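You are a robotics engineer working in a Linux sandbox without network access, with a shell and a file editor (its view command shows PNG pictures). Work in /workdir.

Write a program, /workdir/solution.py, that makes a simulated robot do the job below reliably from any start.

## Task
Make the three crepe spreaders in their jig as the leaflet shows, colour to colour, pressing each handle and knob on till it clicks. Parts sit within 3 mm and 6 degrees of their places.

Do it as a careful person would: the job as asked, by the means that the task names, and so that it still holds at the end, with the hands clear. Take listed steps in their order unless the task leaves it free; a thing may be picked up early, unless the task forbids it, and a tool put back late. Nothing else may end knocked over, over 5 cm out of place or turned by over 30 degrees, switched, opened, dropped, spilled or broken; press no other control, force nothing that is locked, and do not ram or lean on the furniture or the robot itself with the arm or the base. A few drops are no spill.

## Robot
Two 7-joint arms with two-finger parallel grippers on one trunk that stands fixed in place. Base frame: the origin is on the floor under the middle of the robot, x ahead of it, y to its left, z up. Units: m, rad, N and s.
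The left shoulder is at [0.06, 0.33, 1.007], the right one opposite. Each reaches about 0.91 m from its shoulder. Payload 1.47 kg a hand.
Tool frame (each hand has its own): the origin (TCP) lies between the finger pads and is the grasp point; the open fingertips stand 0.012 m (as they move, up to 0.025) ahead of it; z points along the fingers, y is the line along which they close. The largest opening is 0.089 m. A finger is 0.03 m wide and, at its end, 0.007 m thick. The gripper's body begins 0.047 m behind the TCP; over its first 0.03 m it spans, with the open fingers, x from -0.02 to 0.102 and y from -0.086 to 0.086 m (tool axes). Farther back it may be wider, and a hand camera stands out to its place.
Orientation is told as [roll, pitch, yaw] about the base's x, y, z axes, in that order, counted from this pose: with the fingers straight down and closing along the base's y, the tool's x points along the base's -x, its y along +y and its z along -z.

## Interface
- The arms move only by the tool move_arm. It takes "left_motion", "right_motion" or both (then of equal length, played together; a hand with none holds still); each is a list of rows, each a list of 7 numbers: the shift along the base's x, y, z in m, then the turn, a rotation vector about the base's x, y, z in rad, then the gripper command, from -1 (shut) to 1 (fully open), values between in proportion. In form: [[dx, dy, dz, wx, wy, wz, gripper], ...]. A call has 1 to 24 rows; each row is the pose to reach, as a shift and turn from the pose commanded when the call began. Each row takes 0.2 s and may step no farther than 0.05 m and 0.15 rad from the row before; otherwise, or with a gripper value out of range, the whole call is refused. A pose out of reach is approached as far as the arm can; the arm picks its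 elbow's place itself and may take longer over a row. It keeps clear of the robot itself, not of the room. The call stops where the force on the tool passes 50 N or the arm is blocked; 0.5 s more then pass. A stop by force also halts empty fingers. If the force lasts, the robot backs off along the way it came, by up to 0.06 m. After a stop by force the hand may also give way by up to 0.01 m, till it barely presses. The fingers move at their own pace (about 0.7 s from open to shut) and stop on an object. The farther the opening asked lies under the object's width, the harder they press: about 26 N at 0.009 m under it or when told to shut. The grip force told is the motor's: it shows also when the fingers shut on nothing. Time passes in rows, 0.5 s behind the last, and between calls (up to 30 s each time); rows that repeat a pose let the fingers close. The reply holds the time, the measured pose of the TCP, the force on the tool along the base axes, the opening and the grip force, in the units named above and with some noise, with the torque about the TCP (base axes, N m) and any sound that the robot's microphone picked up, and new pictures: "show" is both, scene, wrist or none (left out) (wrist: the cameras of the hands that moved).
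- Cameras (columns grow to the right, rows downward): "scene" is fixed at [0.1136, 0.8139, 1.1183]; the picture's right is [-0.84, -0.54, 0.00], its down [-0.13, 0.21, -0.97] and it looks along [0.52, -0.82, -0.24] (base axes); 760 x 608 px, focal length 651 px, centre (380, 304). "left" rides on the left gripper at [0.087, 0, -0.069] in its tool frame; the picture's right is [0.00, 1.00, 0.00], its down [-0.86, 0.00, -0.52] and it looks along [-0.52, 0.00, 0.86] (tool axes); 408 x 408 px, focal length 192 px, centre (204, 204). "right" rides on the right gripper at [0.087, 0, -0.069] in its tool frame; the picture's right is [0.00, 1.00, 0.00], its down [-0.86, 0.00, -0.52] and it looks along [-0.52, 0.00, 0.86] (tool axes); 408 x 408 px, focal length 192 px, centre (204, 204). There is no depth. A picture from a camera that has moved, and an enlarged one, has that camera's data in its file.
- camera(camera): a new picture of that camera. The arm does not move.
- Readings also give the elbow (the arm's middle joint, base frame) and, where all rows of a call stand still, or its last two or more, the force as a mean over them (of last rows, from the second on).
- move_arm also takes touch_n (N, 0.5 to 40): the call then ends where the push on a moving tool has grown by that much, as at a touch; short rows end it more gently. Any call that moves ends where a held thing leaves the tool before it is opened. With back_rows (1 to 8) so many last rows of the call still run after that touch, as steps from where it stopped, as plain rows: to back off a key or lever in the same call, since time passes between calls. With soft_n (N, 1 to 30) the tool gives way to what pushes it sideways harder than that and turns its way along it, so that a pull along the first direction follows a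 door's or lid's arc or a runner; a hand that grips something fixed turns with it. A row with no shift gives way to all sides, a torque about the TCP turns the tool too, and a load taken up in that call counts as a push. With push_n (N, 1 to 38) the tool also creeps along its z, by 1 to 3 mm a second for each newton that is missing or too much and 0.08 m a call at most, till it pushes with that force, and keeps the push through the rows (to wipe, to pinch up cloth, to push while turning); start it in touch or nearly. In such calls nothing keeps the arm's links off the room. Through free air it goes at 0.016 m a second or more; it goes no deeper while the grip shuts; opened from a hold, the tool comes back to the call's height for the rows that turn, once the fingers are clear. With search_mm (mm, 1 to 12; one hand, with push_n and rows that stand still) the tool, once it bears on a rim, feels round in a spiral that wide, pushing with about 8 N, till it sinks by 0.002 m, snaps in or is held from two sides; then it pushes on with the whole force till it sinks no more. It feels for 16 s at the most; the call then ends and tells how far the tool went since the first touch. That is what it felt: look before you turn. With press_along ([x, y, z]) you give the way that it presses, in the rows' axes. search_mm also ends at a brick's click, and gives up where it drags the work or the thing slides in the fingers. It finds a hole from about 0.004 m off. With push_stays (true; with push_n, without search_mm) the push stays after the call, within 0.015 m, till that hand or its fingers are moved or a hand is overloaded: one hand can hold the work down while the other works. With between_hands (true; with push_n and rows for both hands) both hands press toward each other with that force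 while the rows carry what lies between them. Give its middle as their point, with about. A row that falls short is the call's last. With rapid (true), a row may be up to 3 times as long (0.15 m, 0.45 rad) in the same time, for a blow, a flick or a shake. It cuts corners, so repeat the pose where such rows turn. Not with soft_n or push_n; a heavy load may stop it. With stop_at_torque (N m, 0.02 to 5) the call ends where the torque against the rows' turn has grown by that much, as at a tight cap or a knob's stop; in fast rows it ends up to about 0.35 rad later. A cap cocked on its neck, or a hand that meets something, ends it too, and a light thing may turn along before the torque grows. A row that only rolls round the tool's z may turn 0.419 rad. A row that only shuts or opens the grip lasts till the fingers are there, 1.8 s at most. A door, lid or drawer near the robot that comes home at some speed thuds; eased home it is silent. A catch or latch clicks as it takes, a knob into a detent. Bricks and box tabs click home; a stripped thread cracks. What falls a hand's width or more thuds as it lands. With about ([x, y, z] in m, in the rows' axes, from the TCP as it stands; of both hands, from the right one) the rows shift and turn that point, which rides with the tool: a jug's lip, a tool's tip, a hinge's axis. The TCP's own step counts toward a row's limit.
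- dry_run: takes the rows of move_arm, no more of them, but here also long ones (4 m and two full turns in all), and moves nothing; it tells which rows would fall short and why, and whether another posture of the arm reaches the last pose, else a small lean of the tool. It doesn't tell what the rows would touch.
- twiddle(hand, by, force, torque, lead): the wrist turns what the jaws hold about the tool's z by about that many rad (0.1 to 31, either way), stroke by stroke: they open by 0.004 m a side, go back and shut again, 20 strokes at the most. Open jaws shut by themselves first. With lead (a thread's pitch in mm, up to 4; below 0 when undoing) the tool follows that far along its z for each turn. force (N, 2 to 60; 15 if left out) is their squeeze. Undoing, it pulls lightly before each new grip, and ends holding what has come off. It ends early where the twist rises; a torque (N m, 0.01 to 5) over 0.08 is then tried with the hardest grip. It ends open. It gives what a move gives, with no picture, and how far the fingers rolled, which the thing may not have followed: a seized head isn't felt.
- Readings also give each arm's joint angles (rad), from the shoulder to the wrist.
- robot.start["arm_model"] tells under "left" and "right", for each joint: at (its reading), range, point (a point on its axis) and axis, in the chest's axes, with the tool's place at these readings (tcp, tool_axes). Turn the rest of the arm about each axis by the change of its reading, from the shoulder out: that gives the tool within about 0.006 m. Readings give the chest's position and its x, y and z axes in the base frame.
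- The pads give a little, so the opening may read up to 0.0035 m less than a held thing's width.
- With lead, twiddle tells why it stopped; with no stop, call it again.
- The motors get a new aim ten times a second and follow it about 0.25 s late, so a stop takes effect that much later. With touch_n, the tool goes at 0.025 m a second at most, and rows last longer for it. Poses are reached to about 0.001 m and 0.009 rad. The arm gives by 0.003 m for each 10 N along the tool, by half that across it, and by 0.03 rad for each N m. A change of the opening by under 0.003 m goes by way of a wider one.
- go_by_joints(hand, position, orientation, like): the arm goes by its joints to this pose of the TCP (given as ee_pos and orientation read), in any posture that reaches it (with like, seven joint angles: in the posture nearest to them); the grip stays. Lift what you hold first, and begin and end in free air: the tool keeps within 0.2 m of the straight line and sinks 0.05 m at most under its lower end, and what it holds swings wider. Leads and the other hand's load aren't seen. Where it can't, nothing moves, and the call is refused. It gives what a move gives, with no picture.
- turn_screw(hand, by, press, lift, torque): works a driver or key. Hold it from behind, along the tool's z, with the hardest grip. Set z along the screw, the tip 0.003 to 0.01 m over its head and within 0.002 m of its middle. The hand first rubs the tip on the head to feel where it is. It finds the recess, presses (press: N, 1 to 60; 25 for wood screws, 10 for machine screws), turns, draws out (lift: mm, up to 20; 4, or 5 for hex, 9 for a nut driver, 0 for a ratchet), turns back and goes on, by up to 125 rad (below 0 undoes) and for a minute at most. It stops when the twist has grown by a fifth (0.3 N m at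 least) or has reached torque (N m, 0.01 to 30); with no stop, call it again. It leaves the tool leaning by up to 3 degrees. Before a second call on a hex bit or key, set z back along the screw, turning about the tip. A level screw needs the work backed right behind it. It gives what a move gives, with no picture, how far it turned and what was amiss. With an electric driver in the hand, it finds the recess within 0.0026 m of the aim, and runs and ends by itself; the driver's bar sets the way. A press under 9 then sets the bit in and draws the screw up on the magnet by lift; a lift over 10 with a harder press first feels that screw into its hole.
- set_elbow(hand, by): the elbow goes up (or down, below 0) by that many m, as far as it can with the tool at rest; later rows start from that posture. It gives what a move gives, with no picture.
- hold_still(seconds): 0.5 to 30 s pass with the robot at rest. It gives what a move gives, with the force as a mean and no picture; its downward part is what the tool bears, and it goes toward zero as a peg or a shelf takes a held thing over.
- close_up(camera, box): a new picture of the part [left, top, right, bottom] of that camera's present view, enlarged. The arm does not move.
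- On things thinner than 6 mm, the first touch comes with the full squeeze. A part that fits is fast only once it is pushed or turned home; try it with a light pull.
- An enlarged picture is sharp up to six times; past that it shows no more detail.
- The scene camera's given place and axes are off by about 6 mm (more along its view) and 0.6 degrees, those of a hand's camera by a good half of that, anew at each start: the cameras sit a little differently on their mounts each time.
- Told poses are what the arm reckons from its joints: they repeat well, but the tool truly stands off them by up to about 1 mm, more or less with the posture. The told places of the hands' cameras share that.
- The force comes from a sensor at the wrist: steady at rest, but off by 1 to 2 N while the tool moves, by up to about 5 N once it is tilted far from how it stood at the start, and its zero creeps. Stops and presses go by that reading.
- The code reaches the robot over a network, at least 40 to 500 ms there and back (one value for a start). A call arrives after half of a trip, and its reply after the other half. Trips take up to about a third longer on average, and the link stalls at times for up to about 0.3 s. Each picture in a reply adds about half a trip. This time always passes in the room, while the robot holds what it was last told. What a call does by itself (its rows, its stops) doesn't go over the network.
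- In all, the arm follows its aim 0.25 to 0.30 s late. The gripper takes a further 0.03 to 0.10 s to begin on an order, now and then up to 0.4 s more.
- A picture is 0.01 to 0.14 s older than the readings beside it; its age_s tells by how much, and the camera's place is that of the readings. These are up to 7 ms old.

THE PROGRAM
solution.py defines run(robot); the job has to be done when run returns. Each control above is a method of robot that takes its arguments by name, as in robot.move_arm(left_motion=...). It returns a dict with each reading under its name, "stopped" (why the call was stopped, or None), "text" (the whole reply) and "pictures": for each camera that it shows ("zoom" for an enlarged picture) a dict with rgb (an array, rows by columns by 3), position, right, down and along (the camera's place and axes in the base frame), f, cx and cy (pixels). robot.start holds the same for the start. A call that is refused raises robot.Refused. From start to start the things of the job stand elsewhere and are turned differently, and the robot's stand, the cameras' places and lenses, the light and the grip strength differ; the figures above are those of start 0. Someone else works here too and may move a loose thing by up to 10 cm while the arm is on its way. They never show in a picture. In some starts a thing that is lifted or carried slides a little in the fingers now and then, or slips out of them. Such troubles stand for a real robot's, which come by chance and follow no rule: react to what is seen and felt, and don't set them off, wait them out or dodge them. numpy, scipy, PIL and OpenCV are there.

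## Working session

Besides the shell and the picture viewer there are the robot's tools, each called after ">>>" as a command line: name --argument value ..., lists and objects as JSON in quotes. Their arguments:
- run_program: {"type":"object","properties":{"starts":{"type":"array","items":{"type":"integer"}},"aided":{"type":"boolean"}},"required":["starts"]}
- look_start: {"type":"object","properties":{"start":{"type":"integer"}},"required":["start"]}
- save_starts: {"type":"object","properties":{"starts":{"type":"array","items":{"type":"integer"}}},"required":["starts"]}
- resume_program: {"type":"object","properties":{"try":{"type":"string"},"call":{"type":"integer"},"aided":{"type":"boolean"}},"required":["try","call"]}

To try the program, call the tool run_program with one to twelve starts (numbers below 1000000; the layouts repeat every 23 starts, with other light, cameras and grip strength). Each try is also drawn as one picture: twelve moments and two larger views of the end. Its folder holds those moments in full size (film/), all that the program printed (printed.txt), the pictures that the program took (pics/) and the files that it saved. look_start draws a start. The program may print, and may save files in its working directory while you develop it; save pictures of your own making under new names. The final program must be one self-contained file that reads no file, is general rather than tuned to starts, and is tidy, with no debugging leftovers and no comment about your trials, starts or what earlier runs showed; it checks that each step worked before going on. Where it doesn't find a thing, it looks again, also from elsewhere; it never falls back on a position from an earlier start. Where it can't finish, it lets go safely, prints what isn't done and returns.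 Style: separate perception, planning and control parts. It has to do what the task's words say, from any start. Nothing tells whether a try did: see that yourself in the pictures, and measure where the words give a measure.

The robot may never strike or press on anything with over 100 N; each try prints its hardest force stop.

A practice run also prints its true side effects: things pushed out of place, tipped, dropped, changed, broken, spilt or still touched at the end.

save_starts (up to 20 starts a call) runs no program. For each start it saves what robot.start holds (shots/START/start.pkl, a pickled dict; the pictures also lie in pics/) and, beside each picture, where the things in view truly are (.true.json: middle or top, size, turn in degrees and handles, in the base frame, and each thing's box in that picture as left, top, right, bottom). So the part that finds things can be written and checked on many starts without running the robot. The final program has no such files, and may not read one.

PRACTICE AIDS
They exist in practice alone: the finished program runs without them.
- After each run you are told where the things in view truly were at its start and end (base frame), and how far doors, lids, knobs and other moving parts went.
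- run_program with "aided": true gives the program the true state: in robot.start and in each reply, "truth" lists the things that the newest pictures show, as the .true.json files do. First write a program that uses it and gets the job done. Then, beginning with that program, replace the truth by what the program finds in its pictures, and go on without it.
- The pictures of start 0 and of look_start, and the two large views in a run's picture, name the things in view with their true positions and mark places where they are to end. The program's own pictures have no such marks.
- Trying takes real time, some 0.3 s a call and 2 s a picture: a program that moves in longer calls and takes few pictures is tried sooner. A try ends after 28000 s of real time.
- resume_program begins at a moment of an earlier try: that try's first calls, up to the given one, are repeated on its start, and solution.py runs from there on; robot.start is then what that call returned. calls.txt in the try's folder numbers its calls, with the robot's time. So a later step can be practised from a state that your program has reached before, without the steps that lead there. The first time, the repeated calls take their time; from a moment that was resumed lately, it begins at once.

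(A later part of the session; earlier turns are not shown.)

```bash
cd /workdir && wc -l src/*.py && cat build.sh && cat src/a_head.py src/d_plan.py
```

```text
   122 src/a_head.py
   293 src/b_shapes.py
   520 src/c_percept.py
   528 src/d_plan.py
   142 src/e_hand.py
   453 src/f_job.py
    97 src/z_dev.py
  2155 total
#!/bin/bash
cd /workdir
if [ "$1" = final ]; then cat src/[a-y]_*.py > solution.py; else cat src/[a-z]_*.py $1 > solution.py; fi
python3 -m py_compile solution.py && rm -rf __pycache__ && wc -l solution.py
"""Assemble three crepe spreaders in their jig: first the bars, then the handles, then the knobs.

Parts of the program:
  shapes      what the things look like and how much room they take
  perception  finds the things in the hand cameras' pictures and fits their outlines
  planning    chooses grasps and clear paths with a model of the arms
  control     moves the hands, and checks every step by sight, force and sound

Poses are 4 x 4 matrices in the base frame. Units: m, rad, N.
"""
import re
from collections import namedtuple
from contextlib import suppress
from itertools import groupby, islice, product

import cv2
import numpy as np
from scipy.optimize import least_squares
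from scipy.spatial.transform import Rotation

# ======================================================================================
# Geometry
# ======================================================================================

X, Y, Z = np.eye(3)


def turn(vector):
    """Rotation matrix of a rotation vector."""
    return cv2.Rodrigues(np.asarray(vector, float))[0]


def turn_vector(matrix):
    return Rotation.from_matrix(matrix).as_rotvec()


def pose(position=(0, 0, 0), rotation=None):
    result = np.eye(4)
    result[:3, 3] = position
    if rotation is not None:
        result[:3, :3] = rotation
    return result


def inverse(frame):
    return pose(-frame[:3, 3] @ frame[:3, :3], frame[:3, :3].T)


def carry(frame, points):
    """Points given in a frame, told in that frame's parent."""
    return np.asarray(points) @ frame[:3, :3].T + frame[:3, 3]


def shifted(frame, shift):
    return pose(frame[:3, 3] + shift, frame[:3, :3])


def unit(vectors):
    return vectors / (np.linalg.norm(vectors, axis=-1, keepdims=True) + 1e-12)


def wrap(angle):
    return (angle + np.pi) % (2 * np.pi) - np.pi


def heading_of(vector):
    return np.arctan2(vector[1], vector[0])


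def angle_between(a, b):
    return float(np.arccos(np.clip(unit(a) @ unit(b), -1, 1)))


def is_upright(frame):
    return angle_between(frame[:3, 2], Z) < 0.3


def ramp(value, low, high):
    return np.clip((value - low) / (high - low), 0, 1)


class Boxes:
    """A set of turned boxes, each a frame and three half sizes."""

    def __init__(self, boxes):
        boxes = list(boxes)
        frames = np.array([frame for frame, _ in boxes]).reshape(-1, 4, 4)
        self.half = np.array([half for _, half in boxes]).reshape(-1, 3)
        self.axes = frames[:, :3, :3].transpose(1, 0, 2).reshape(3, -1)
        self.offset = np.einsum('bi,bij->bj', frames[:, :3, 3], frames[:, :3, :3])

    def local(self, points):
        return (points @ self.axes).reshape(len(points), -1, 3) - self.offset

    def distance(self, points):
        """Signed distance of each point from the nearest box."""
        if not len(self.half):
            return np.ones(len(points))
        over = np.abs(self.local(points)) - self.half
        outside = np.sqrt(np.square(np.maximum(over, 0)).sum(-1))
        return (outside + np.minimum(over.max(-1), 0)).min(1)

    def hide(self, eye, points):
        """Whether a box lies between the eye and each point."""
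        if not len(self.half) or not len(points):
            return np.zeros(len(points), bool)
        start = self.local(eye[None])
        way = self.local(points + 0.002 * unit(eye - points)) - start + 1e-12
        a, b = (-self.half - start) / way, (self.half - start) / way
        enter, leave = np.minimum(a, b).max(-1), np.maximum(a, b).min(-1)
        return ((enter < leave) & (enter < 1) & (leave > 0)).any(1)


def box(low, high):
    low, high = np.minimum(low, high), np.maximum(low, high)
    return pose((low + high) / 2), (high - low) / 2


def placed(frame, boxes):
    return [(frame @ inner, half) for inner, half in boxes]


# ======================================================================================
# Planning
# ======================================================================================

Style = namedtuple('Style', 'grip opening cost')
Route = namedtuple('Route', 'path postures')
Pick = namedtuple('Pick', 'arm grip opening approach')
Place = namedtuple('Place', 'goal spin watch')

EASY_POSTURE = np.array([0, 0.7, 0, 2.0, 0, 0.0, 0])
REHEARSALS = 40
OVERHEAD = 1.06
LOOK_LEVEL = TABLE + 0.035
WATCH_DISTANCE = 0.065
LIFT = 0.04
# How deep a part goes into its seat, and from where (above, before, aside) the seat may be looked at.
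ENTRY = {'bar': CRADLE_TOP - BOARD, 'handle': TENON, 'knob': PEG}
SEAT_WATCH = {'bar': [(0.042, 0, 0)], 'handle': [(0.052, 0.025, 0)],
              'knob': [(0.028, 0.05, 0), (0.028, 0.04, 0.04), (0.028, 0.04, -0.04)]}


def attitude(heading, tilt):
    """A tool's rotation: the fingers lean from straight down toward a heading, the camera on top."""
    return turn(Z * heading) @ turn(-Y * tilt) @ np.diag([1.0, -1.0, -1.0])


def home_of(world, outward):
    """Where a hand waits: high up, to its own side, and clear of the wall."""
    y = max(0.42 * outward, world.bench()[0][1] + 0.17)
    return pose((0.47, y, 1.08), attitude(0.2 * outward, 0.4))


def balls_at(frames, balls):
    """Balls that ride on each of many frames."""
    centres = np.einsum('nij,kj->nki', frames[:, :3, :3], balls[:, :3]) + frames[:, None, :3, 3]
    return np.concatenate([centres, np.broadcast_to(balls[:, 3:], centres.shape[:2] + (1,))], -1)


def unlikeness(tools, other):
    """How much each tool pose differs from another; a radian counts as much as 0.15 m."""
    return (np.linalg.norm(turn_vector(tools[:, :3, :3] @ other[:3, :3].T), axis=1)
            + np.linalg.norm(tools[:, :3, 3] - other[:3, 3], axis=1) / 0.15)


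def straight(start, goal, step=0.025, long_way=False):
    """Poses along a line, after the start; the turn is split into one about the vertical and a lean."""
    quaternion = Rotation.from_matrix(goal[:3, :3] @ start[:3, :3].T).as_quat()
    twist = wrap(2 * np.arctan2(quaternion[2], quaternion[3]))
    lean = turn_vector(turn(-Z * twist) @ goal[:3, :3] @ start[:3, :3].T)
    if long_way:
        twist -= np.copysign(2 * np.pi, twist)
    shift = goal[:3, 3] - start[:3, 3]
    count = int(max(np.linalg.norm(shift) / step, np.hypot(twist, np.linalg.norm(lean)) / (4 * step))) + 1
    return [pose(start[:3, 3] + share * shift, turn(Z * share * twist) @ turn(share * lean) @ start[:3, :3])
            for share in np.arange(1, count + 1) / count]


def detours(start, goal):
    """Paths between two poses, the short and low ones first."""
    low, high = sorted((start[2, 3], goal[2, 3]))

    def climb(end, height, draw):
        """The corners on the way from an end to a height, with a level shift at the higher of the two."""
        raised = shifted(end, Z * max(height - end[2, 3], 0))
        return [raised, shifted(raised, draw), shifted(end, draw + Z * (height - end[2, 3]))]

    def to_front(end, front):
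        return X * min(front - end[0, 3], 0)

    lines = [([], [])]
    heights = (low, low + 0.03, *(high + more for more in (0, 0.03, 0.08, 0.15, 0.24)))
    for height, front in product(heights, (9, 0.53, 0.44)):
        if height < 1.2 and (front > 1 or max(start[0, 3], goal[0, 3]) > front):
            lines.append(tuple(climb(end, height, to_front(end, front)) for end in (start, goal)))
    level = (start - goal)[:3, 3] * (1, 1, 0)
    if goal[2, 3] > low + 0.08 and np.linalg.norm(level) > 0.15:
        draws = [to_front(goal, 0.53), *(unit(level) * reach for reach in (0.08, 0.15, 0.22))]
        lines += [(climb(start, height, 0 * X), climb(goal, height, draw))
                  for height, draw in product((low, low + 0.03, low + 0.07), draws)]
    lines = [(out, back[::-1]) for out, back in lines]

    def effort(line):
        points = np.array([corner[:3, 3] for corner in (start, *line[0], *line[1], goal)])
        return np.linalg.norm(np.diff(points, axis=0), axis=1) @ (points[1:, 2] + points[:-1, 2] - 2 * TABLE + 0.1)

    far_round = angle_between(start[:3, 1], goal[:3, 1]) > 1.6
    for long_way, (out, back) in product((False, True)[:1 + far_round], sorted(lines, key=effort)):
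        corners, path = [start, *out, *back, goal], []
        for k, (a, b) in enumerate(zip(corners, corners[1:])):
            if not np.allclose(a, b, atol=1e-4):
                path += straight(a, b, long_way=long_way and k == len(out)) + [b]
        yield np.array(path or [goal])


def kink(joints):
    """How near each posture is to a straight wrist that is rolled askew, where a small move needs a wide swing."""
    return ramp(-np.abs(joints[:, 5]), -0.3, 0) * np.abs(np.sin(joints[:, 4]))


def restless(postures):
    """The steps between postures in which the robot, left to itself, may swing its elbow in unforeseen ways."""
    delicate = (kink(postures) > 0.3) | (np.abs(postures[:, ::2]).max(1) > 2.6)
    return delicate[1:] | delicate[:-1] | (np.abs(np.diff(postures, axis=0)).max(1) > 0.23)


class Arm:
    """The joints of one arm, as the robot describes them, and the state they are in."""

    def __init__(self, start, side):
        model = start['arm_model'][side]
        chest = pose(start['chest position'], np.array(start['chest axes']).T)
        self.side, self.outward = side, 1 if side == 'left' else -1
        self.zero, self.limits = np.array(model['at']), np.array(model['range'])
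        self.points = carry(chest, model['point'])
        self.axes = unit(np.array(model['axis']) @ chest[:3, :3].T)
        self.skews = np.cross(np.eye(3), self.axes[:, None])
        self.zero_tool = chest @ pose(model['tcp'], np.array(model['tool_axes']).T)
        self.tool, self.joints = self.zero_tool, self.zero
        self.home = self.home_joints = None
        self.shunned = []

    def set_home(self, world):
        self.home = home_of(world, self.outward)
        self.home_joints = self.easiest(self.home[None])[0][0]

    def forward(self, joints):
        """Tool poses, and the points and directions of the joints' axes, for many postures."""
        angles = (joints - self.zero)[..., None, None]
        turns = np.eye(3) + np.sin(angles) * self.skews + (1 - np.cos(angles)) * (self.skews @ self.skews)
        frames = np.tile(np.eye(4), (len(joints), 7, 1, 1))
        frames[..., :3, :3] = turns
        frames[..., :3, 3] = self.points - np.einsum('nkij,kj->nki', turns, self.points)
        for k in range(1, 7):
            frames[:, k] = frames[:, k - 1] @ frames[:, k]
        points = np.einsum('nkij,kj->nki', frames[..., :3, :3], self.points) + frames[..., :3, 3]
        return frames[:, 6] @ self.zero_tool, points, np.einsum('nkij,kj->nki', frames[..., :3, :3], self.axes)

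    def solve(self, tools, joints, steps, relax=0.0):
        """The postures nearest to the given ones that reach the tool poses, and which of them do.

        With relax, the spare freedom of the arm is used to bring its rolling joints toward zero.
        """
        for _ in range(steps):
            now, points, axes = self.forward(joints)
            turns = turn_vector(tools[:, :3, :3] @ now[:, :3, :3].transpose(0, 2, 1))
            error = np.hstack([tools[:, :3, 3] - now[:, :3, 3], 0.3 * turns])
            reached = np.linalg.norm(error, axis=1) < 0.001
            if reached.all() and not relax:
                break
            columns = np.concatenate([np.cross(axes, now[:, None, :3, 3] - points), 0.3 * axes], -1)
            wish = -relax * joints * (0.3, 0, 1, 0, 0.6, 0, 0.4)
            square = columns.transpose(0, 2, 1) @ columns + 1e-4 * np.eye(6)
            rest = error - np.einsum('nk,nki->ni', wish, columns)
            step = wish + (columns @ np.linalg.solve(square, rest[..., None]))[..., 0]
            step /= np.maximum(np.abs(step).max(1, keepdims=True) / 0.3, 1)
            joints = np.clip(joints + step, *self.limits.T)
        return joints, reached

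    def easiest(self, tools):
        """An easy posture for each tool pose, and which poses are in reach."""
        joints, _ = self.solve(tools, np.tile(EASY_POSTURE, (len(tools), 1)), 22, relax=0.4)
        return self.solve(tools, joints, 6)

    def slack(self, joints):
        """How far each posture is from a joint's limit or a stretched elbow."""
        to_limits = np.minimum(joints - self.limits[:, 0], self.limits[:, 1] - joints)
        return np.minimum(to_limits.min(-1), joints[..., 3] - 0.55)

    def track(self, path, joints):
        """The postures that the arm takes along a path, or None if it can't follow."""
        postures, least = [joints], min(0.05, self.slack(joints) - 0.02)
        for tool in path:
            (joints,), (reached,) = self.solve(tool[None], joints[None], 6)
            if not reached or self.slack(joints) < least:
                return None
            postures.append(joints)
        postures = np.array(postures)
        ends, middles = (self.forward(some)[0][:, :3, 3] for some in (postures, (postures[1:] + postures[:-1]) / 2))
        strays = np.linalg.norm(middles - (ends[1:] + ends[:-1]) / 2, axis=1)
        return postures[1:] if strays.max() < 0.012 else None

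    def balls(self, joints):
        """Balls that fill the arm from the elbow to the wrist, with a margin, for many postures."""
        _, points, axes = self.forward(joints)
        elbow, wrist = points[:, 3], points[:, 4]
        bend = wrist + axes[:, 4] * np.sum((elbow - wrist) * axes[:, 4], 1, keepdims=True)
        corner = points[:, 6] + axes[:, 6] * np.sum((wrist - points[:, 6]) * axes[:, 6], 1, keepdims=True)
        balls = [(corner, 0.06), (wrist + 0.025 * axes[:, 5], 0.068), (wrist - 0.025 * axes[:, 5], 0.068),
                 *((wrist + share * (bend - wrist), 0.08) for share in (0.2, 0.4, 0.6, 0.8)),
                 (bend, 0.07), (elbow, 0.095)]
        return np.stack([np.column_stack([centre, np.full(len(joints), radius)]) for centre, radius in balls], 1)


class Room:
    """Tells how much room an arm has, with its fingers at some opening and perhaps a part in them."""

    def __init__(self, world, arm, opening, without=(), part=None, hold=None):
        self.arm = arm
        # A held part may slide in the fingers, so it is given a wider berth where there is one.
        self.berths = (0.025,) if part is None else (0.042, 0.025)
        fingers, body = gripper_balls(opening)
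        self.hand = np.vstack([fingers + (0, 0, 0, 0.001), body + (0, 0, 0, 0.005)])
        if part is not None:
            self.hand = np.vstack([self.hand, balls_at(hold[None], part.shape.balls)[0]])
        idle = -arm.outward
        other_arm = box((0, home_of(world, idle)[1, 3] - 0.1 * idle, 1.06), (0.55, 0.6 * idle, 1.6))
        self.things = Boxes(world.boxes(without) + world.walls() + [other_arm])
< truncated lines 343-406 >
... (start, goal))
            need = np.minimum(np.minimum(first + 0.2 * from_start, last + 0.2 * from_goal), berth) - 0.004
            postures = self.follow(path, joints, need)
            if postures is not None:
                yield Route(path, postures)

    def ways_up(self, start, joints):
        """Clear routes to above all things, where the arm may change its posture freely."""
        for near, far in ((0.42, 0.7), (0.5, 0.6), (0.5, 0.5)):
            goal = start.copy()
            goal[0, 3], goal[2, 3] = np.clip(start[0, 3], near, far), max(start[2, 3], OVERHEAD)
            if self.arm.solve(goal[None], joints[None], 15)[1][0]:
                yield from islice(self.routes(start, joints, goal), 1)

    def swing_up(self, joints):
        """A posture above all things to which the arm can go by its joints, or None."""
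        postures = np.array([joints + share * (self.arm.home_joints - joints) + np.eye(7)[1] * lift
                             for share, lift in product((0, 0.2, 0.4, 0.7, 1), np.arange(-0.9, 0.91, 0.15))])
        postures = postures[(self.arm.forward(postures)[0][:, 2, 3] > OVERHEAD) & (self.arm.slack(postures) > -0.1)]
        nearest_first = postures[np.argsort(np.linalg.norm(postures - joints, axis=1))]
        return next((posture for posture in nearest_first if self.can_swing(joints, posture)), None)

    def approach(self, goal, joints):
        """A route down to a goal from above all things that ends in the given posture, or None."""
        for path, postures in self.ways_up(goal, joints):
            if self.can_swing(self.arm.home_joints, postures[-1]):
                return Route(np.array([*path[::-1], goal, goal]), np.array([*postures[::-1], joints, joints]))
        return None


# ---- Grasps --------------------------------------------------------------------------

def spins(part):
    """The turns that leave a part looking the same."""
    return headings(2 if part.kind == 'bar' else 24, np.eye(4))


def hold_of(part, grip):
    """A part's pose in the tool frame once the fingers are shut: the pads turn a bar's faces flat to them."""
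    hold = inverse(grip)
    if part.kind != 'bar':
        return hold
    face = max((side * hold[:3, k] for k in (1, 2) for side in (-1, 1)), key=lambda normal: normal[1])
    return part.turned(hold, turn(unit(np.cross(face, Y)) * angle_between(face, Y)) @ hold[:3, :3])


def styles(part, any_way):
    """Ways to hold a part, the best first: the tool's pose in the part's frame, the opening before, and a cost.

    With any_way, also those that only serve to turn a fallen part over or to get it out of a tight place.
    """
    rolls, leans, lifts = [np.eye(4)], (0,), (0,)
    if part.kind == 'bar':
        spots = [(part.middle + X * x, 25 * abs(x)) for x in (0, -0.02, 0.02)]
        tilts, best, depths = (0, 0.2, 0.35, 0.5, 0.65, 0.8, 0.95), 0.5, (0.007, 0.0045, 0.002, -0.001)
        rolls = part.rolls() if any_way else rolls
        if abs(part.pose[2, 0]) > 0.9:
            tilts, best = (0, -0.2, -0.4), -0.2
        else:
            tilts, leans = tilts + (-0.2, -0.4) * any_way, (0, -0.2, 0.2, -0.4, 0.4)
    elif part.kind == 'handle':
        spots = [(Z * (HANDLE_LENGTH[part.colour] / 2 + z), 20 * abs(z - 0.005)) for z in (0.005, -0.012, 0.025, 0.045)]
        tilts, best, depths = (1.0, 1.15, 1.3, 1.45, 1.57), 1.25, (0.017, 0.008, 0.0045, 0.0025)
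        tilts = np.outer((-1, 1), np.linspace(0.7, 2.44, 7)).ravel() if any_way else tilts
    else:
        spots = [(part.middle, 0)]
        tilts, best, depths = (0.05, 0.25, 0.45, 0.65, 0.85, 1.05, 1.25, 1.4, 1.55), 0.75, (0.011, 0.009, 0.006, 0.003)
        best = best if is_upright(part.pose) else 1.35
        if any_way and is_upright(part.pose):
            tilts, depths = np.arange(-0.5, 1.2, 0.2), (0.011, 0.007, 0.003, 0.0005, -0.0015)
            leans = (0, -0.15, 0.15, -0.3, 0.3, -0.45, 0.45)
        elif any_way:
            tilts, lifts = np.arange(-3.1, 3.2, 0.2), (0, -0.006, 0.006)
    found, frames = [], part.pose @ spins(part)
    squat = part.kind == 'bar' or (part.kind == 'knob' and is_upright(part.pose))
    for roll, lean in product(rolls, leans):
        side = part.turned(roll, roll[:3, :3] @ turn(X * lean))
        askew = abs(lean) * (14 if part.kind == 'bar' else 3)
        for (spot, off_centre), tilt, lift, (rank, depth), (spare, tight) in product(
                spots, tilts, lifts, enumerate(depths), ((0.02, 0), (0.008, 1.2))):
            # A leaning hand holds a squat part with the lower half of its pads, to keep them off the table.
            lift += 0.008 * np.clip(2 * np.sin(tilt), -1, 1) * squat
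            grip = side @ pose(spot, attitude(0, tilt)) @ pose((lift, 0, depth - fingertip(part.width)))
            steepest = (frames @ grip)[:, 2, 2].min()
            awkward = 1 + steepest if any_way else abs(tilt - best)
            if steepest < 0.15:
                found.append(Style(grip, part.width + spare, off_centre + askew + awkward + 0.35 * rank + tight))
    return sorted(found, key=lambda style: style.cost)


def ways_out(tool):
    """Directions in which an open hand can come to a part or leave it, the better ones first."""
    back = -tool[:3, 2]
    if abs(tool[2, 1]) > 0.15:
        return (back,)
    return (Z, back) if back[2] > 0.6 else (back, unit(back + Z), Z)


def seat_watches(part, tool, goal):
    """From where a hand that holds a part may look at a goal, given the hand's pose when the part is there.

    Those come first whose camera is to one side of the bar, so that a handle stands out against the board.
    """
    ahead = unit(np.cross(Z, tool[:3, 1]))
    watches = [shifted(tool, Z * above - ahead * before + np.cross(Z, ahead) * aside)
               for above, before, aside in SEAT_WATCH[part.kind]]
    return sorted(watches, key=lambda watch: -min(abs(carry(watch, CAMERA_MOUNT)[1] - goal[1, 3]), 0.03))


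class Planner:
    def __init__(self, world, arms):
        self.world, self.arms = world, arms

    def costs(self, arm, part, frames, choices):
        """For each style and each pose of a part: the cost of having the hand there, open and shut."""
        tools = np.array([frames @ style.grip for style in choices])
        shut = Room(self.world, arm, part.width, [part])
        cost = np.zeros(tools.shape[:2])
        for opening in {style.opening for style in choices}:
            rows = np.array([style.opening == opening for style in choices])
            crowding = Room(self.world, arm, opening, [part]).crowding(tools[rows].reshape(-1, 4, 4))
            cost[rows] = crowding.reshape(-1, len(frames))
        tools = tools.reshape(-1, 4, 4)
        return shut.strain(tools, np.where(shut.over_table(tools), cost.ravel(), np.inf)).reshape(cost.shape)

    def pick(self, part, goals, any_way=False):
        """The best way to take a part so that it can be brought to one of the goals, or None."""
        picks = (self.rehearse(arm, part, grip, opening, goals)
                 for arm, grip, opening in islice(self.grasps(part, goals, any_way), REHEARSALS))
        return next(filter(None, picks), None)

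    def grasps(self, part, goals, any_way):
        """Grasps that have room both where a part is and at one of the goals, the better ones first."""
        turns, choices = spins(part), styles(part, any_way)
        frames = (np.array(goals)[:, None] @ turns).reshape(-1, 4, 4)
        for tier in [choices[:14]] + [choices[k:k + 56] for k in range(14, len(choices), 56)]:
            options = []
            for arm in self.arms if tier else ():
                taking = self.costs(arm, part, part.pose @ turns, tier)
                usable = np.flatnonzero(np.isfinite(taking).any(1))
                if len(usable):
                    held = [tier[k]._replace(grip=inverse(hold_of(part, tier[k].grip))) for k in usable]
                    leaving = self.costs(arm, part, frames, held).min(1)
                    options += [(tier[k].cost + taking[k, s] + last, arm, tier[k], turns[s])
                                for k, last in zip(usable, leaving) for s in np.argsort(taking[k])[:4]]
            options = sorted((option for option in options if np.isfinite(option[0])), key=lambda option: option[0])
            for _, arm, style, spin in options[:4] + options[4::5][:8]:
                yield arm, spin @ style.grip, style.opening

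    def rehearse(self, arm, part, grip, opening, goals):
        """Goes through a whole transfer in thought; gives the pick if all of it works."""
        tool = part.pose @ grip
        joints, lifted = arm.easiest(tool[None])[0][0], shifted(tool, Z * LIFT)
        beside = Room(self.world, arm, opening, [part])
        lifting = beside.follow(straight(tool, lifted, 0.01), joints)
        if lifting is None or not self.place(arm, part, hold_of(part, grip), goals, lifted, lifting[-1]):
            return None
        for way in ways_out(tool):
            watch = shifted(tool, way * WATCH_DISTANCE)
            leaving = beside.follow(straight(tool, watch, 0.01), joints)
            if leaving is not None:
                approach = Room(self.world, arm, opening).approach(watch, leaving[-1])
                if approach:
                    return Pick(arm, grip, opening, approach)
        return None

    def place(self, arm, part, hold, goals, start, joints):
        """The best way to bring a held part to one of the goals and leave it there, or None."""
        options = list(product(goals, spins(part)))
        tools = np.array([goal @ spin @ inverse(hold) for goal, spin in options])
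        released = Room(self.world, arm, part.width + 0.008, [part])
        loaded = Room(self.world, arm, part.width, [part], part, hold)
        swing = np.linalg.norm(turn_vector(tools[:, :3, :3] @ start[:3, :3].T), axis=1)
        travel = np.linalg.norm(tools[:, :3, 3] - start[:3, 3], axis=1)
        cost = released.strain(tools, released.crowding(tools) + 0.25 * swing + travel)
        for k in np.argsort(cost)[:min(4, np.isfinite(cost).sum())]:
            for watch in seat_watches(part, tools[k], options[k][0]):
                above = shifted(tools[k], Z * (watch[2, 3] - tools[k][2, 3]))
                descent = straight(watch, above) + straight(above, tools[k], 0.01)
                for route in islice(loaded.routes(start, joints, watch), 1):
                    if released.follow(descent, route.postures[-1]) is not None:
                        return Place(*options[k], watch)
        return None

    def viewpoints(self, arm, thing, point, distance, shown):
        """Tool poses from which a camera sees a thing at a point: easy and near ones, and unlike the views shown."""
        sight = unit(np.array([-0.38, 0, 0.925]))
        bearing = heading_of(point - arm.points[0])
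        choices = list(product(np.arange(-1.8, 1.81, 0.3), (0.15, 0.4, 0.65, 0.9, 1.15), (0, 0.06, 0.12)))
        rotations = np.array([attitude(bearing + aside, tilt) for aside, tilt, _ in choices])
        farther = np.array(choices)[:, 2]
        eyes = point - (distance + farther)[:, None] * (rotations @ sight)
        tools = np.array([pose(eye - rotation @ CAMERA_MOUNT, rotation) for eye, rotation in zip(eyes, rotations)])
        room = Room(self.world, arm, FULL_OPENING)
        cost = np.where(room.of_hand(tools) > 0.025, 12 * farther, np.inf)
        for aside in 0.01 * spokes(4):
            cost += Boxes(self.world.boxes(without=[thing])).hide(point + aside, eyes)
        if thing.kind in ('bar', 'handle') and thing.pose is not None:
            lengthwise = thing.pose[:3, thing.shape.boxes[0][1].argmax()]
            cost += 3 * ramp(np.abs(rotations @ sight @ lengthwise), 0.7, 0.9)
        for view in shown:
            cost += 3 * ramp(-unlikeness(tools, view.tool), -1.8, 0) ** 2
        cost = room.strain(tools, cost)
        return [(cost[k], tools[k]) for k in np.argsort(cost)[:6] if np.isfinite(cost[k])]

    def free_spots(self, part, near, count):
        """A few points of the table with room around them for a part, close to a point."""
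        low, high = self.world.bench()
        spots = np.array([(x, y, TABLE) for x in np.arange(low[0] + 0.17, high[0] - 0.36, 0.03)
                          for y in np.arange(low[1] + 0.25, high[1] - 0.15, 0.03)])
        room = Boxes(self.world.boxes(without=[part])).distance(spots + 0.01 * Z) - part.shape.boxes[0][1].max()
        cost = np.linalg.norm(spots - near, axis=1) + 6 * np.maximum(0.07 - room, 0)
        chosen = []
        for _ in range(count):
            chosen.append(spots[cost.argmin()])
            cost[np.linalg.norm(spots - chosen[-1], axis=1) < 0.1] = np.inf
        return chosen

    def stands(self, bar, near):
        """Poses of a bar stood on end in which a hand can easily take it by the side with the dots."""
        spots = self.free_spots(bar, (self.world.jig.pose[0, 3], near[1], TABLE), 7)
        on_end = bar.lying(turn(-Y * np.pi / 2), 0)
        goals = np.array([pose(spot, turn(Z * angle)) @ on_end for spot in spots for angle in np.linspace(-1.2, 1.2, 7)])
        style = Style(pose(bar.middle + 0.02 * X, attitude(0, -0.3)) @ pose(-0.018 * Z), bar.width + 0.02, 0)
        cost = np.minimum(*(self.costs(arm, bar, goals, [style])[0] for arm in self.arms))
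        return list(goals[np.argsort(cost)[:18]])

    def rests(self, part, at):
        """Lists of poses in which a part that is now at a pose can be left on the table.

        The handiest attitude comes first and the present one last. A bar that can't be laid the right way
        up is stood on end to be taken anew: with its dots toward a hand, or else a quarter turn from that.
        """
        spots, all_round = self.free_spots(part, at[:3, 3], 4), np.arange(8) * np.pi / 4

        def resting(rotation, angles):
            return [pose(spot, turn(Z * angle)) @ part.lying(rotation, 0) for spot in spots for angle in angles]

        if part.kind == 'bar':
            yield resting(np.eye(3), all_round[:4])
            stands = self.stands(part, at[:3, 3])
            yield stands
            yield [stand @ roll for stand in stands for roll in part.rolls()[1::2]]
        else:
            if part.kind == 'knob' and is_upright(at):
                yield resting(np.eye(3), [0])
            yield resting(turn(Y * np.pi / 2), (-0.7, 0, 0.7))
        yield resting(at[:3, :3], all_round)

    def lookouts(self, part):
        """Points of the bench to look at for a lost part, the likeliest first."""
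        low, high = self.world.bench()
        near = np.array([*part.last_seen[:2], LOOK_LEVEL]) if part.pose is None else part.last_seen
        points = [np.array([x, y, LOOK_LEVEL]) for x in np.linspace(low[0] + 0.16, high[0] - 0.2, 3)
                  for y in np.linspace(low[1] + 0.18, high[1] - 0.18, 4)]
        return [near] * 3 + sorted(points, key=lambda point: np.linalg.norm(point - near))
```

```bash
cd /workdir && sed -n 215,290p src/d_plan.py; cat src/e_hand.py
```

```text
            away = np.minimum(away, self.trunk.distance(centres))
        return (away.reshape(radii.shape) - radii).min(1), (balls[..., 2] - radii).min(1) - TABLE

    def of_hand(self, tools):
        return np.minimum(*self.gaps(balls_at(np.asarray(tools), self.hand)))

    def of_arm(self, postures):
        balls = self.arm.balls(postures)
        return np.minimum.reduce([*self.gaps(balls[:, :3]), *self.gaps(balls[:, 3:], trunk=False)])

    def over_table(self, tools):
        """Which tool poses keep the hand off the table, with the fingers level or pointing down."""
        lowest = tools[:, 2, 3] + (tools[:, 2, :3] @ self.hand[:, :3].T - self.hand[:, 3]).min(1)
        return (tools[:, 2, 2] < 0.15) & (lowest > TABLE)

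    def crowding(self, tools):
        """A cost for each tool pose that grows as the hand nears things; infinite where it touches."""
        cost, possible = np.full(len(tools), np.inf), np.flatnonzero(self.over_table(tools))
        if len(possible):
            gap, height = self.gaps(balls_at(tools[possible], self.hand))
            tight = 1.5 * ramp(-gap, -0.012, 0) ** 2 + 1.5 * ramp(-np.minimum(gap, height), -0.002, 0)
            cost[possible] = np.where(gap > 0, tight, np.inf)
        return cost

    def strain(self, tools, cost):
        """Adds to finite costs how awkward each tool pose is for the arm."""
        cost, possible = cost.copy(), np.flatnonzero(np.isfinite(cost))
        if len(possible):
            joints, reached = self.arm.easiest(tools[possible])
            slack, room = self.arm.slack(joints), self.of_arm(joints)
            awkward = (2 * ramp(-slack, -0.5, 0) ** 2 + ramp(-room, -0.03, 0) + kink(joints)
                       + 0.04 * np.square(joints[:, ::2]).sum(1))
            cost[possible] += np.where(reached & (slack > 0.08) & (room > 0), awkward, np.inf)
        for tool in self.arm.shunned:
            cost += 3 * ramp(-unlikeness(tools, tool), -0.9, 0)
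        return cost

    def can_swing(self, start, end):
        """Whether the way is clear when all joints go evenly from one posture to another."""
        postures = np.linspace(start, end, 25)
        gaps = np.minimum(self.of_hand(self.arm.forward(postures)[0]) - 0.015, self.of_arm(postures))
        return gaps.min() > min(0, gaps[0] - 0.003)

    def follow(self, path, joints, need=0.0):
        """The postures along a path, or None if it is blocked or out of reach."""
        if np.any(self.of_hand(path) < need):
            return None
        postures = self.arm.track(path, joints)
        if postures is None or self.of_arm(postures).min() < min(0, self.of_arm(joints[None])[0] - 0.003):
            return None
        return postures

    def routes(self, start, joints, goal):
        """Clear routes to a goal."""
        first, last = self.of_hand([start, goal])
        for berth, path in product(self.berths, detours(start, goal)):
            from_start, from_goal = (np.linalg.norm(path[:, :2, 3] - end[:2, 3], axis=1) for end in (start, goal))
            need = np.minimum(np.minimum(first + 0.2 * from_start, last + 0.2 * from_goal), berth) - 0.004
            postures = self.follow(path, joints, need)
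            if postures is not None:
                yield Route(path, postures)

    def ways_up(self, start, joints):
        """Clear routes to above all things, where the arm may change its posture freely."""
        for near, far in ((0.42, 0.7), (0.5, 0.6), (0.5, 0.5)):
            goal = start.copy()
            goal[0, 3], goal[2, 3] = np.clip(start[0, 3], near, far), max(start[2, 3], OVERHEAD)
            if self.arm.solve(goal[None], joints[None], 15)[1][0]:
                yield from islice(self.routes(start, joints, goal), 1)

    def swing_up(self, joints):
        """A posture above all things to which the arm can go by its joints, or None."""
        postures = np.array([joints + share * (self.arm.home_joints - joints) + np.eye(7)[1] * lift
                             for share, lift in product((0, 0.2, 0.4, 0.7, 1), np.arange(-0.9, 0.91, 0.15))])
        postures = postures[(self.arm.forward(postures)[0][:, 2, 3] > OVERHEAD) & (self.arm.slack(postures) > -0.1)]
        nearest_first = postures[np.argsort(np.linalg.norm(postures - joints, axis=1))]
# ======================================================================================
# Control: one hand
# ======================================================================================

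FINGERS_DOWN = np.diag([-1.0, 1.0, -1.0])
TOUCH = 6


class Setback(Exception):
    """A step didn't work out."""


class Lost(Setback):
    """A part is nowhere to be seen, or lies where no hand can take it."""


class Jammed(Setback):
    """A part didn't go into its seat."""


class Hand(Arm):
    """An arm with its gripper and its camera."""

    def __init__(self, robot, side):
        super().__init__(robot.start, side)
        self.robot, self.lens = robot, Lens()
        self.asked = FULL_OPENING
        self.part = self.hold = None
        self.lag = np.zeros(3)
        self.clicked = False
        self.read(robot.start)

    def read(self, reply):
        angles = reply[f'{self.side}_orientation']
        self.tool = pose(reply[f'{self.side}_ee_pos'], Rotation.from_euler('xyz', angles).as_matrix() @ FINGERS_DOWN)
        self.joints = np.array(reply[f'{self.side}_joint angles'])
        self.opening = reply[f'{self.side}_width']
        self.force = np.array(reply[f'{self.side}_ft_force'])
        self.clicked |= bool(re.search('heard.*(snap|click)', reply['text']))
        return reply

    def rows(self, path):
        """A path as the robot takes it; turns of more than half a circle run on without a jump."""
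        grip = float(np.clip(2 * self.asked / FULL_OPENING - 1, -1, 1))
        rows, last = [], np.zeros(3)
        for tool in path:
            short = turn_vector(tool[:3, :3] @ self.tool[:3, :3].T)
            last = min(short, short - 2 * np.pi * unit(short), key=lambda vector: np.linalg.norm(vector - last))
            rows.append([*(tool[:3, 3] - self.tool[:3, 3]).tolist(), *last.tolist(), grip])
        return {f'{self.side}_motion': rows}

    def is_at(self, tool, distance=0.012):
        return (np.linalg.norm(tool[:3, 3] - self.tool[:3, 3]) < distance
                and np.linalg.norm(turn_vector(tool[:3, :3] @ self.tool[:3, :3].T)) < 0.04)

    def can_follow(self, path):
        return 'fall short' not in self.robot.dry_run(**self.rows(path[::-(len(path) // -23)][:23] + path[-1:]))['text']

    def follow(self, path, **options):
        """Moves through the poses; tells whether it came to the last one unstopped."""
        for first in range(0, len(path), 24):
            piece = path[first:first + 24]
            stopped = self.read(self.robot.move_arm(**self.rows(piece), **options))['stopped']
            self.lag = np.zeros(3) if stopped else self.tool[:3, 3] - piece[-1][:3, 3]
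            if stopped or not self.is_at(piece[-1]):
                return False
        return True

    def glide(self, route):
        """Follows a route through free air; through its restless steps the arm is led by its joints."""
        by_joints = restless(np.vstack([self.joints, route.postures]))
        for led, steps in groupby(range(len(route.path)), key=lambda step: by_joints[step]):
            steps = list(steps)
            if not (all(self.swing(route.postures[step], route.path[step], splits=0) for step in steps) if led
                    else self.follow(route.path[steps])):
                return False
        return True

    def feel_to(self, tool, force=TOUCH, step=0.005):
        """Moves slowly in a line, and stops at a touch."""
        return self.follow(straight(self.tool, tool, step), touch_n=force)

    def settle(self, tool):
        """Corrects what a move has left over."""
        for _ in range(2):
            if self.is_at(tool) and not self.is_at(tool, 0.0012):
                self.follow([tool])

    def feel_round(self, force, millimetres):
        """Presses down, feeling round on a rim till the held part sinks in."""
        self.read(self.robot.move_arm(**self.rows([self.tool] * 3), push_n=force, search_mm=millimetres,
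                                      press_along=[0, 0, -1]))

    def feel_down(self, depth, force, step):
        """Goes down till it meets the force, and takes back what went into pressing."""
        self.feel_to(shifted(self.tool, -Z * depth), force, step)
        if np.linalg.norm(self.lag) > 0.001:
            self.follow([shifted(self.tool, self.lag)])

    def swing(self, joints, tool=None, splits=2):
        """Goes by the joints to a posture in free air, in halves where the robot refuses the whole way."""
        tool = self.forward(joints[None])[0][0] if tool is None else tool
        angles = Rotation.from_matrix(tool[:3, :3] @ FINGERS_DOWN).as_euler('xyz')
        try:
            reply = self.read(self.robot.go_by_joints(hand=self.side, position=tool[:3, 3].tolist(),
                                                      orientation=angles.tolist(), like=joints.tolist()))
        except self.robot.Refused:
            return (splits > 0 and self.swing((self.joints + joints) / 2, None, splits - 1)
                    and self.swing(joints, tool, splits - 1))
        return self.is_at(tool) and not reply['stopped']

    def set_opening(self, opening):
        if opening != self.asked:
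            self.asked = opening
            self.follow([self.tool] * 2)

    def check_load(self):
        """Notes where the held part is now, and makes sure that it is still between the fingers."""
        self.part.pose = self.tool @ self.hold
        if self.opening < 0.003:
            raise Setback('it slipped out')

    def above(self, tool):
        """How far the loaded hand stands above a pose."""
        self.check_load()
        return self.tool[2, 3] - tool[2, 3]

    def look(self):
        return self.view_in(self.read(self.robot.move_arm(**self.rows([self.tool]), show='wrist')))

    def view_in(self, reply):
        return View(reply['pictures'][self.side], self.lens, self.tool, self.opening)

    def zoom(self, view, point, radius):
        """An enlarged picture of a place in the present view."""
        pixel, depth = view.project(point)
        half = int(np.clip(radius * view.focal / depth, 34, 150))
        left, top = np.clip(pixel - half, 0, view.size - 2 * half).astype(int).tolist()
        reply = self.robot.close_up(camera=self.side, box=[left, top, left + 2 * half, top + 2 * half])
        return View(reply['pictures']['zoom'], self.lens, self.tool, self.opening)
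```

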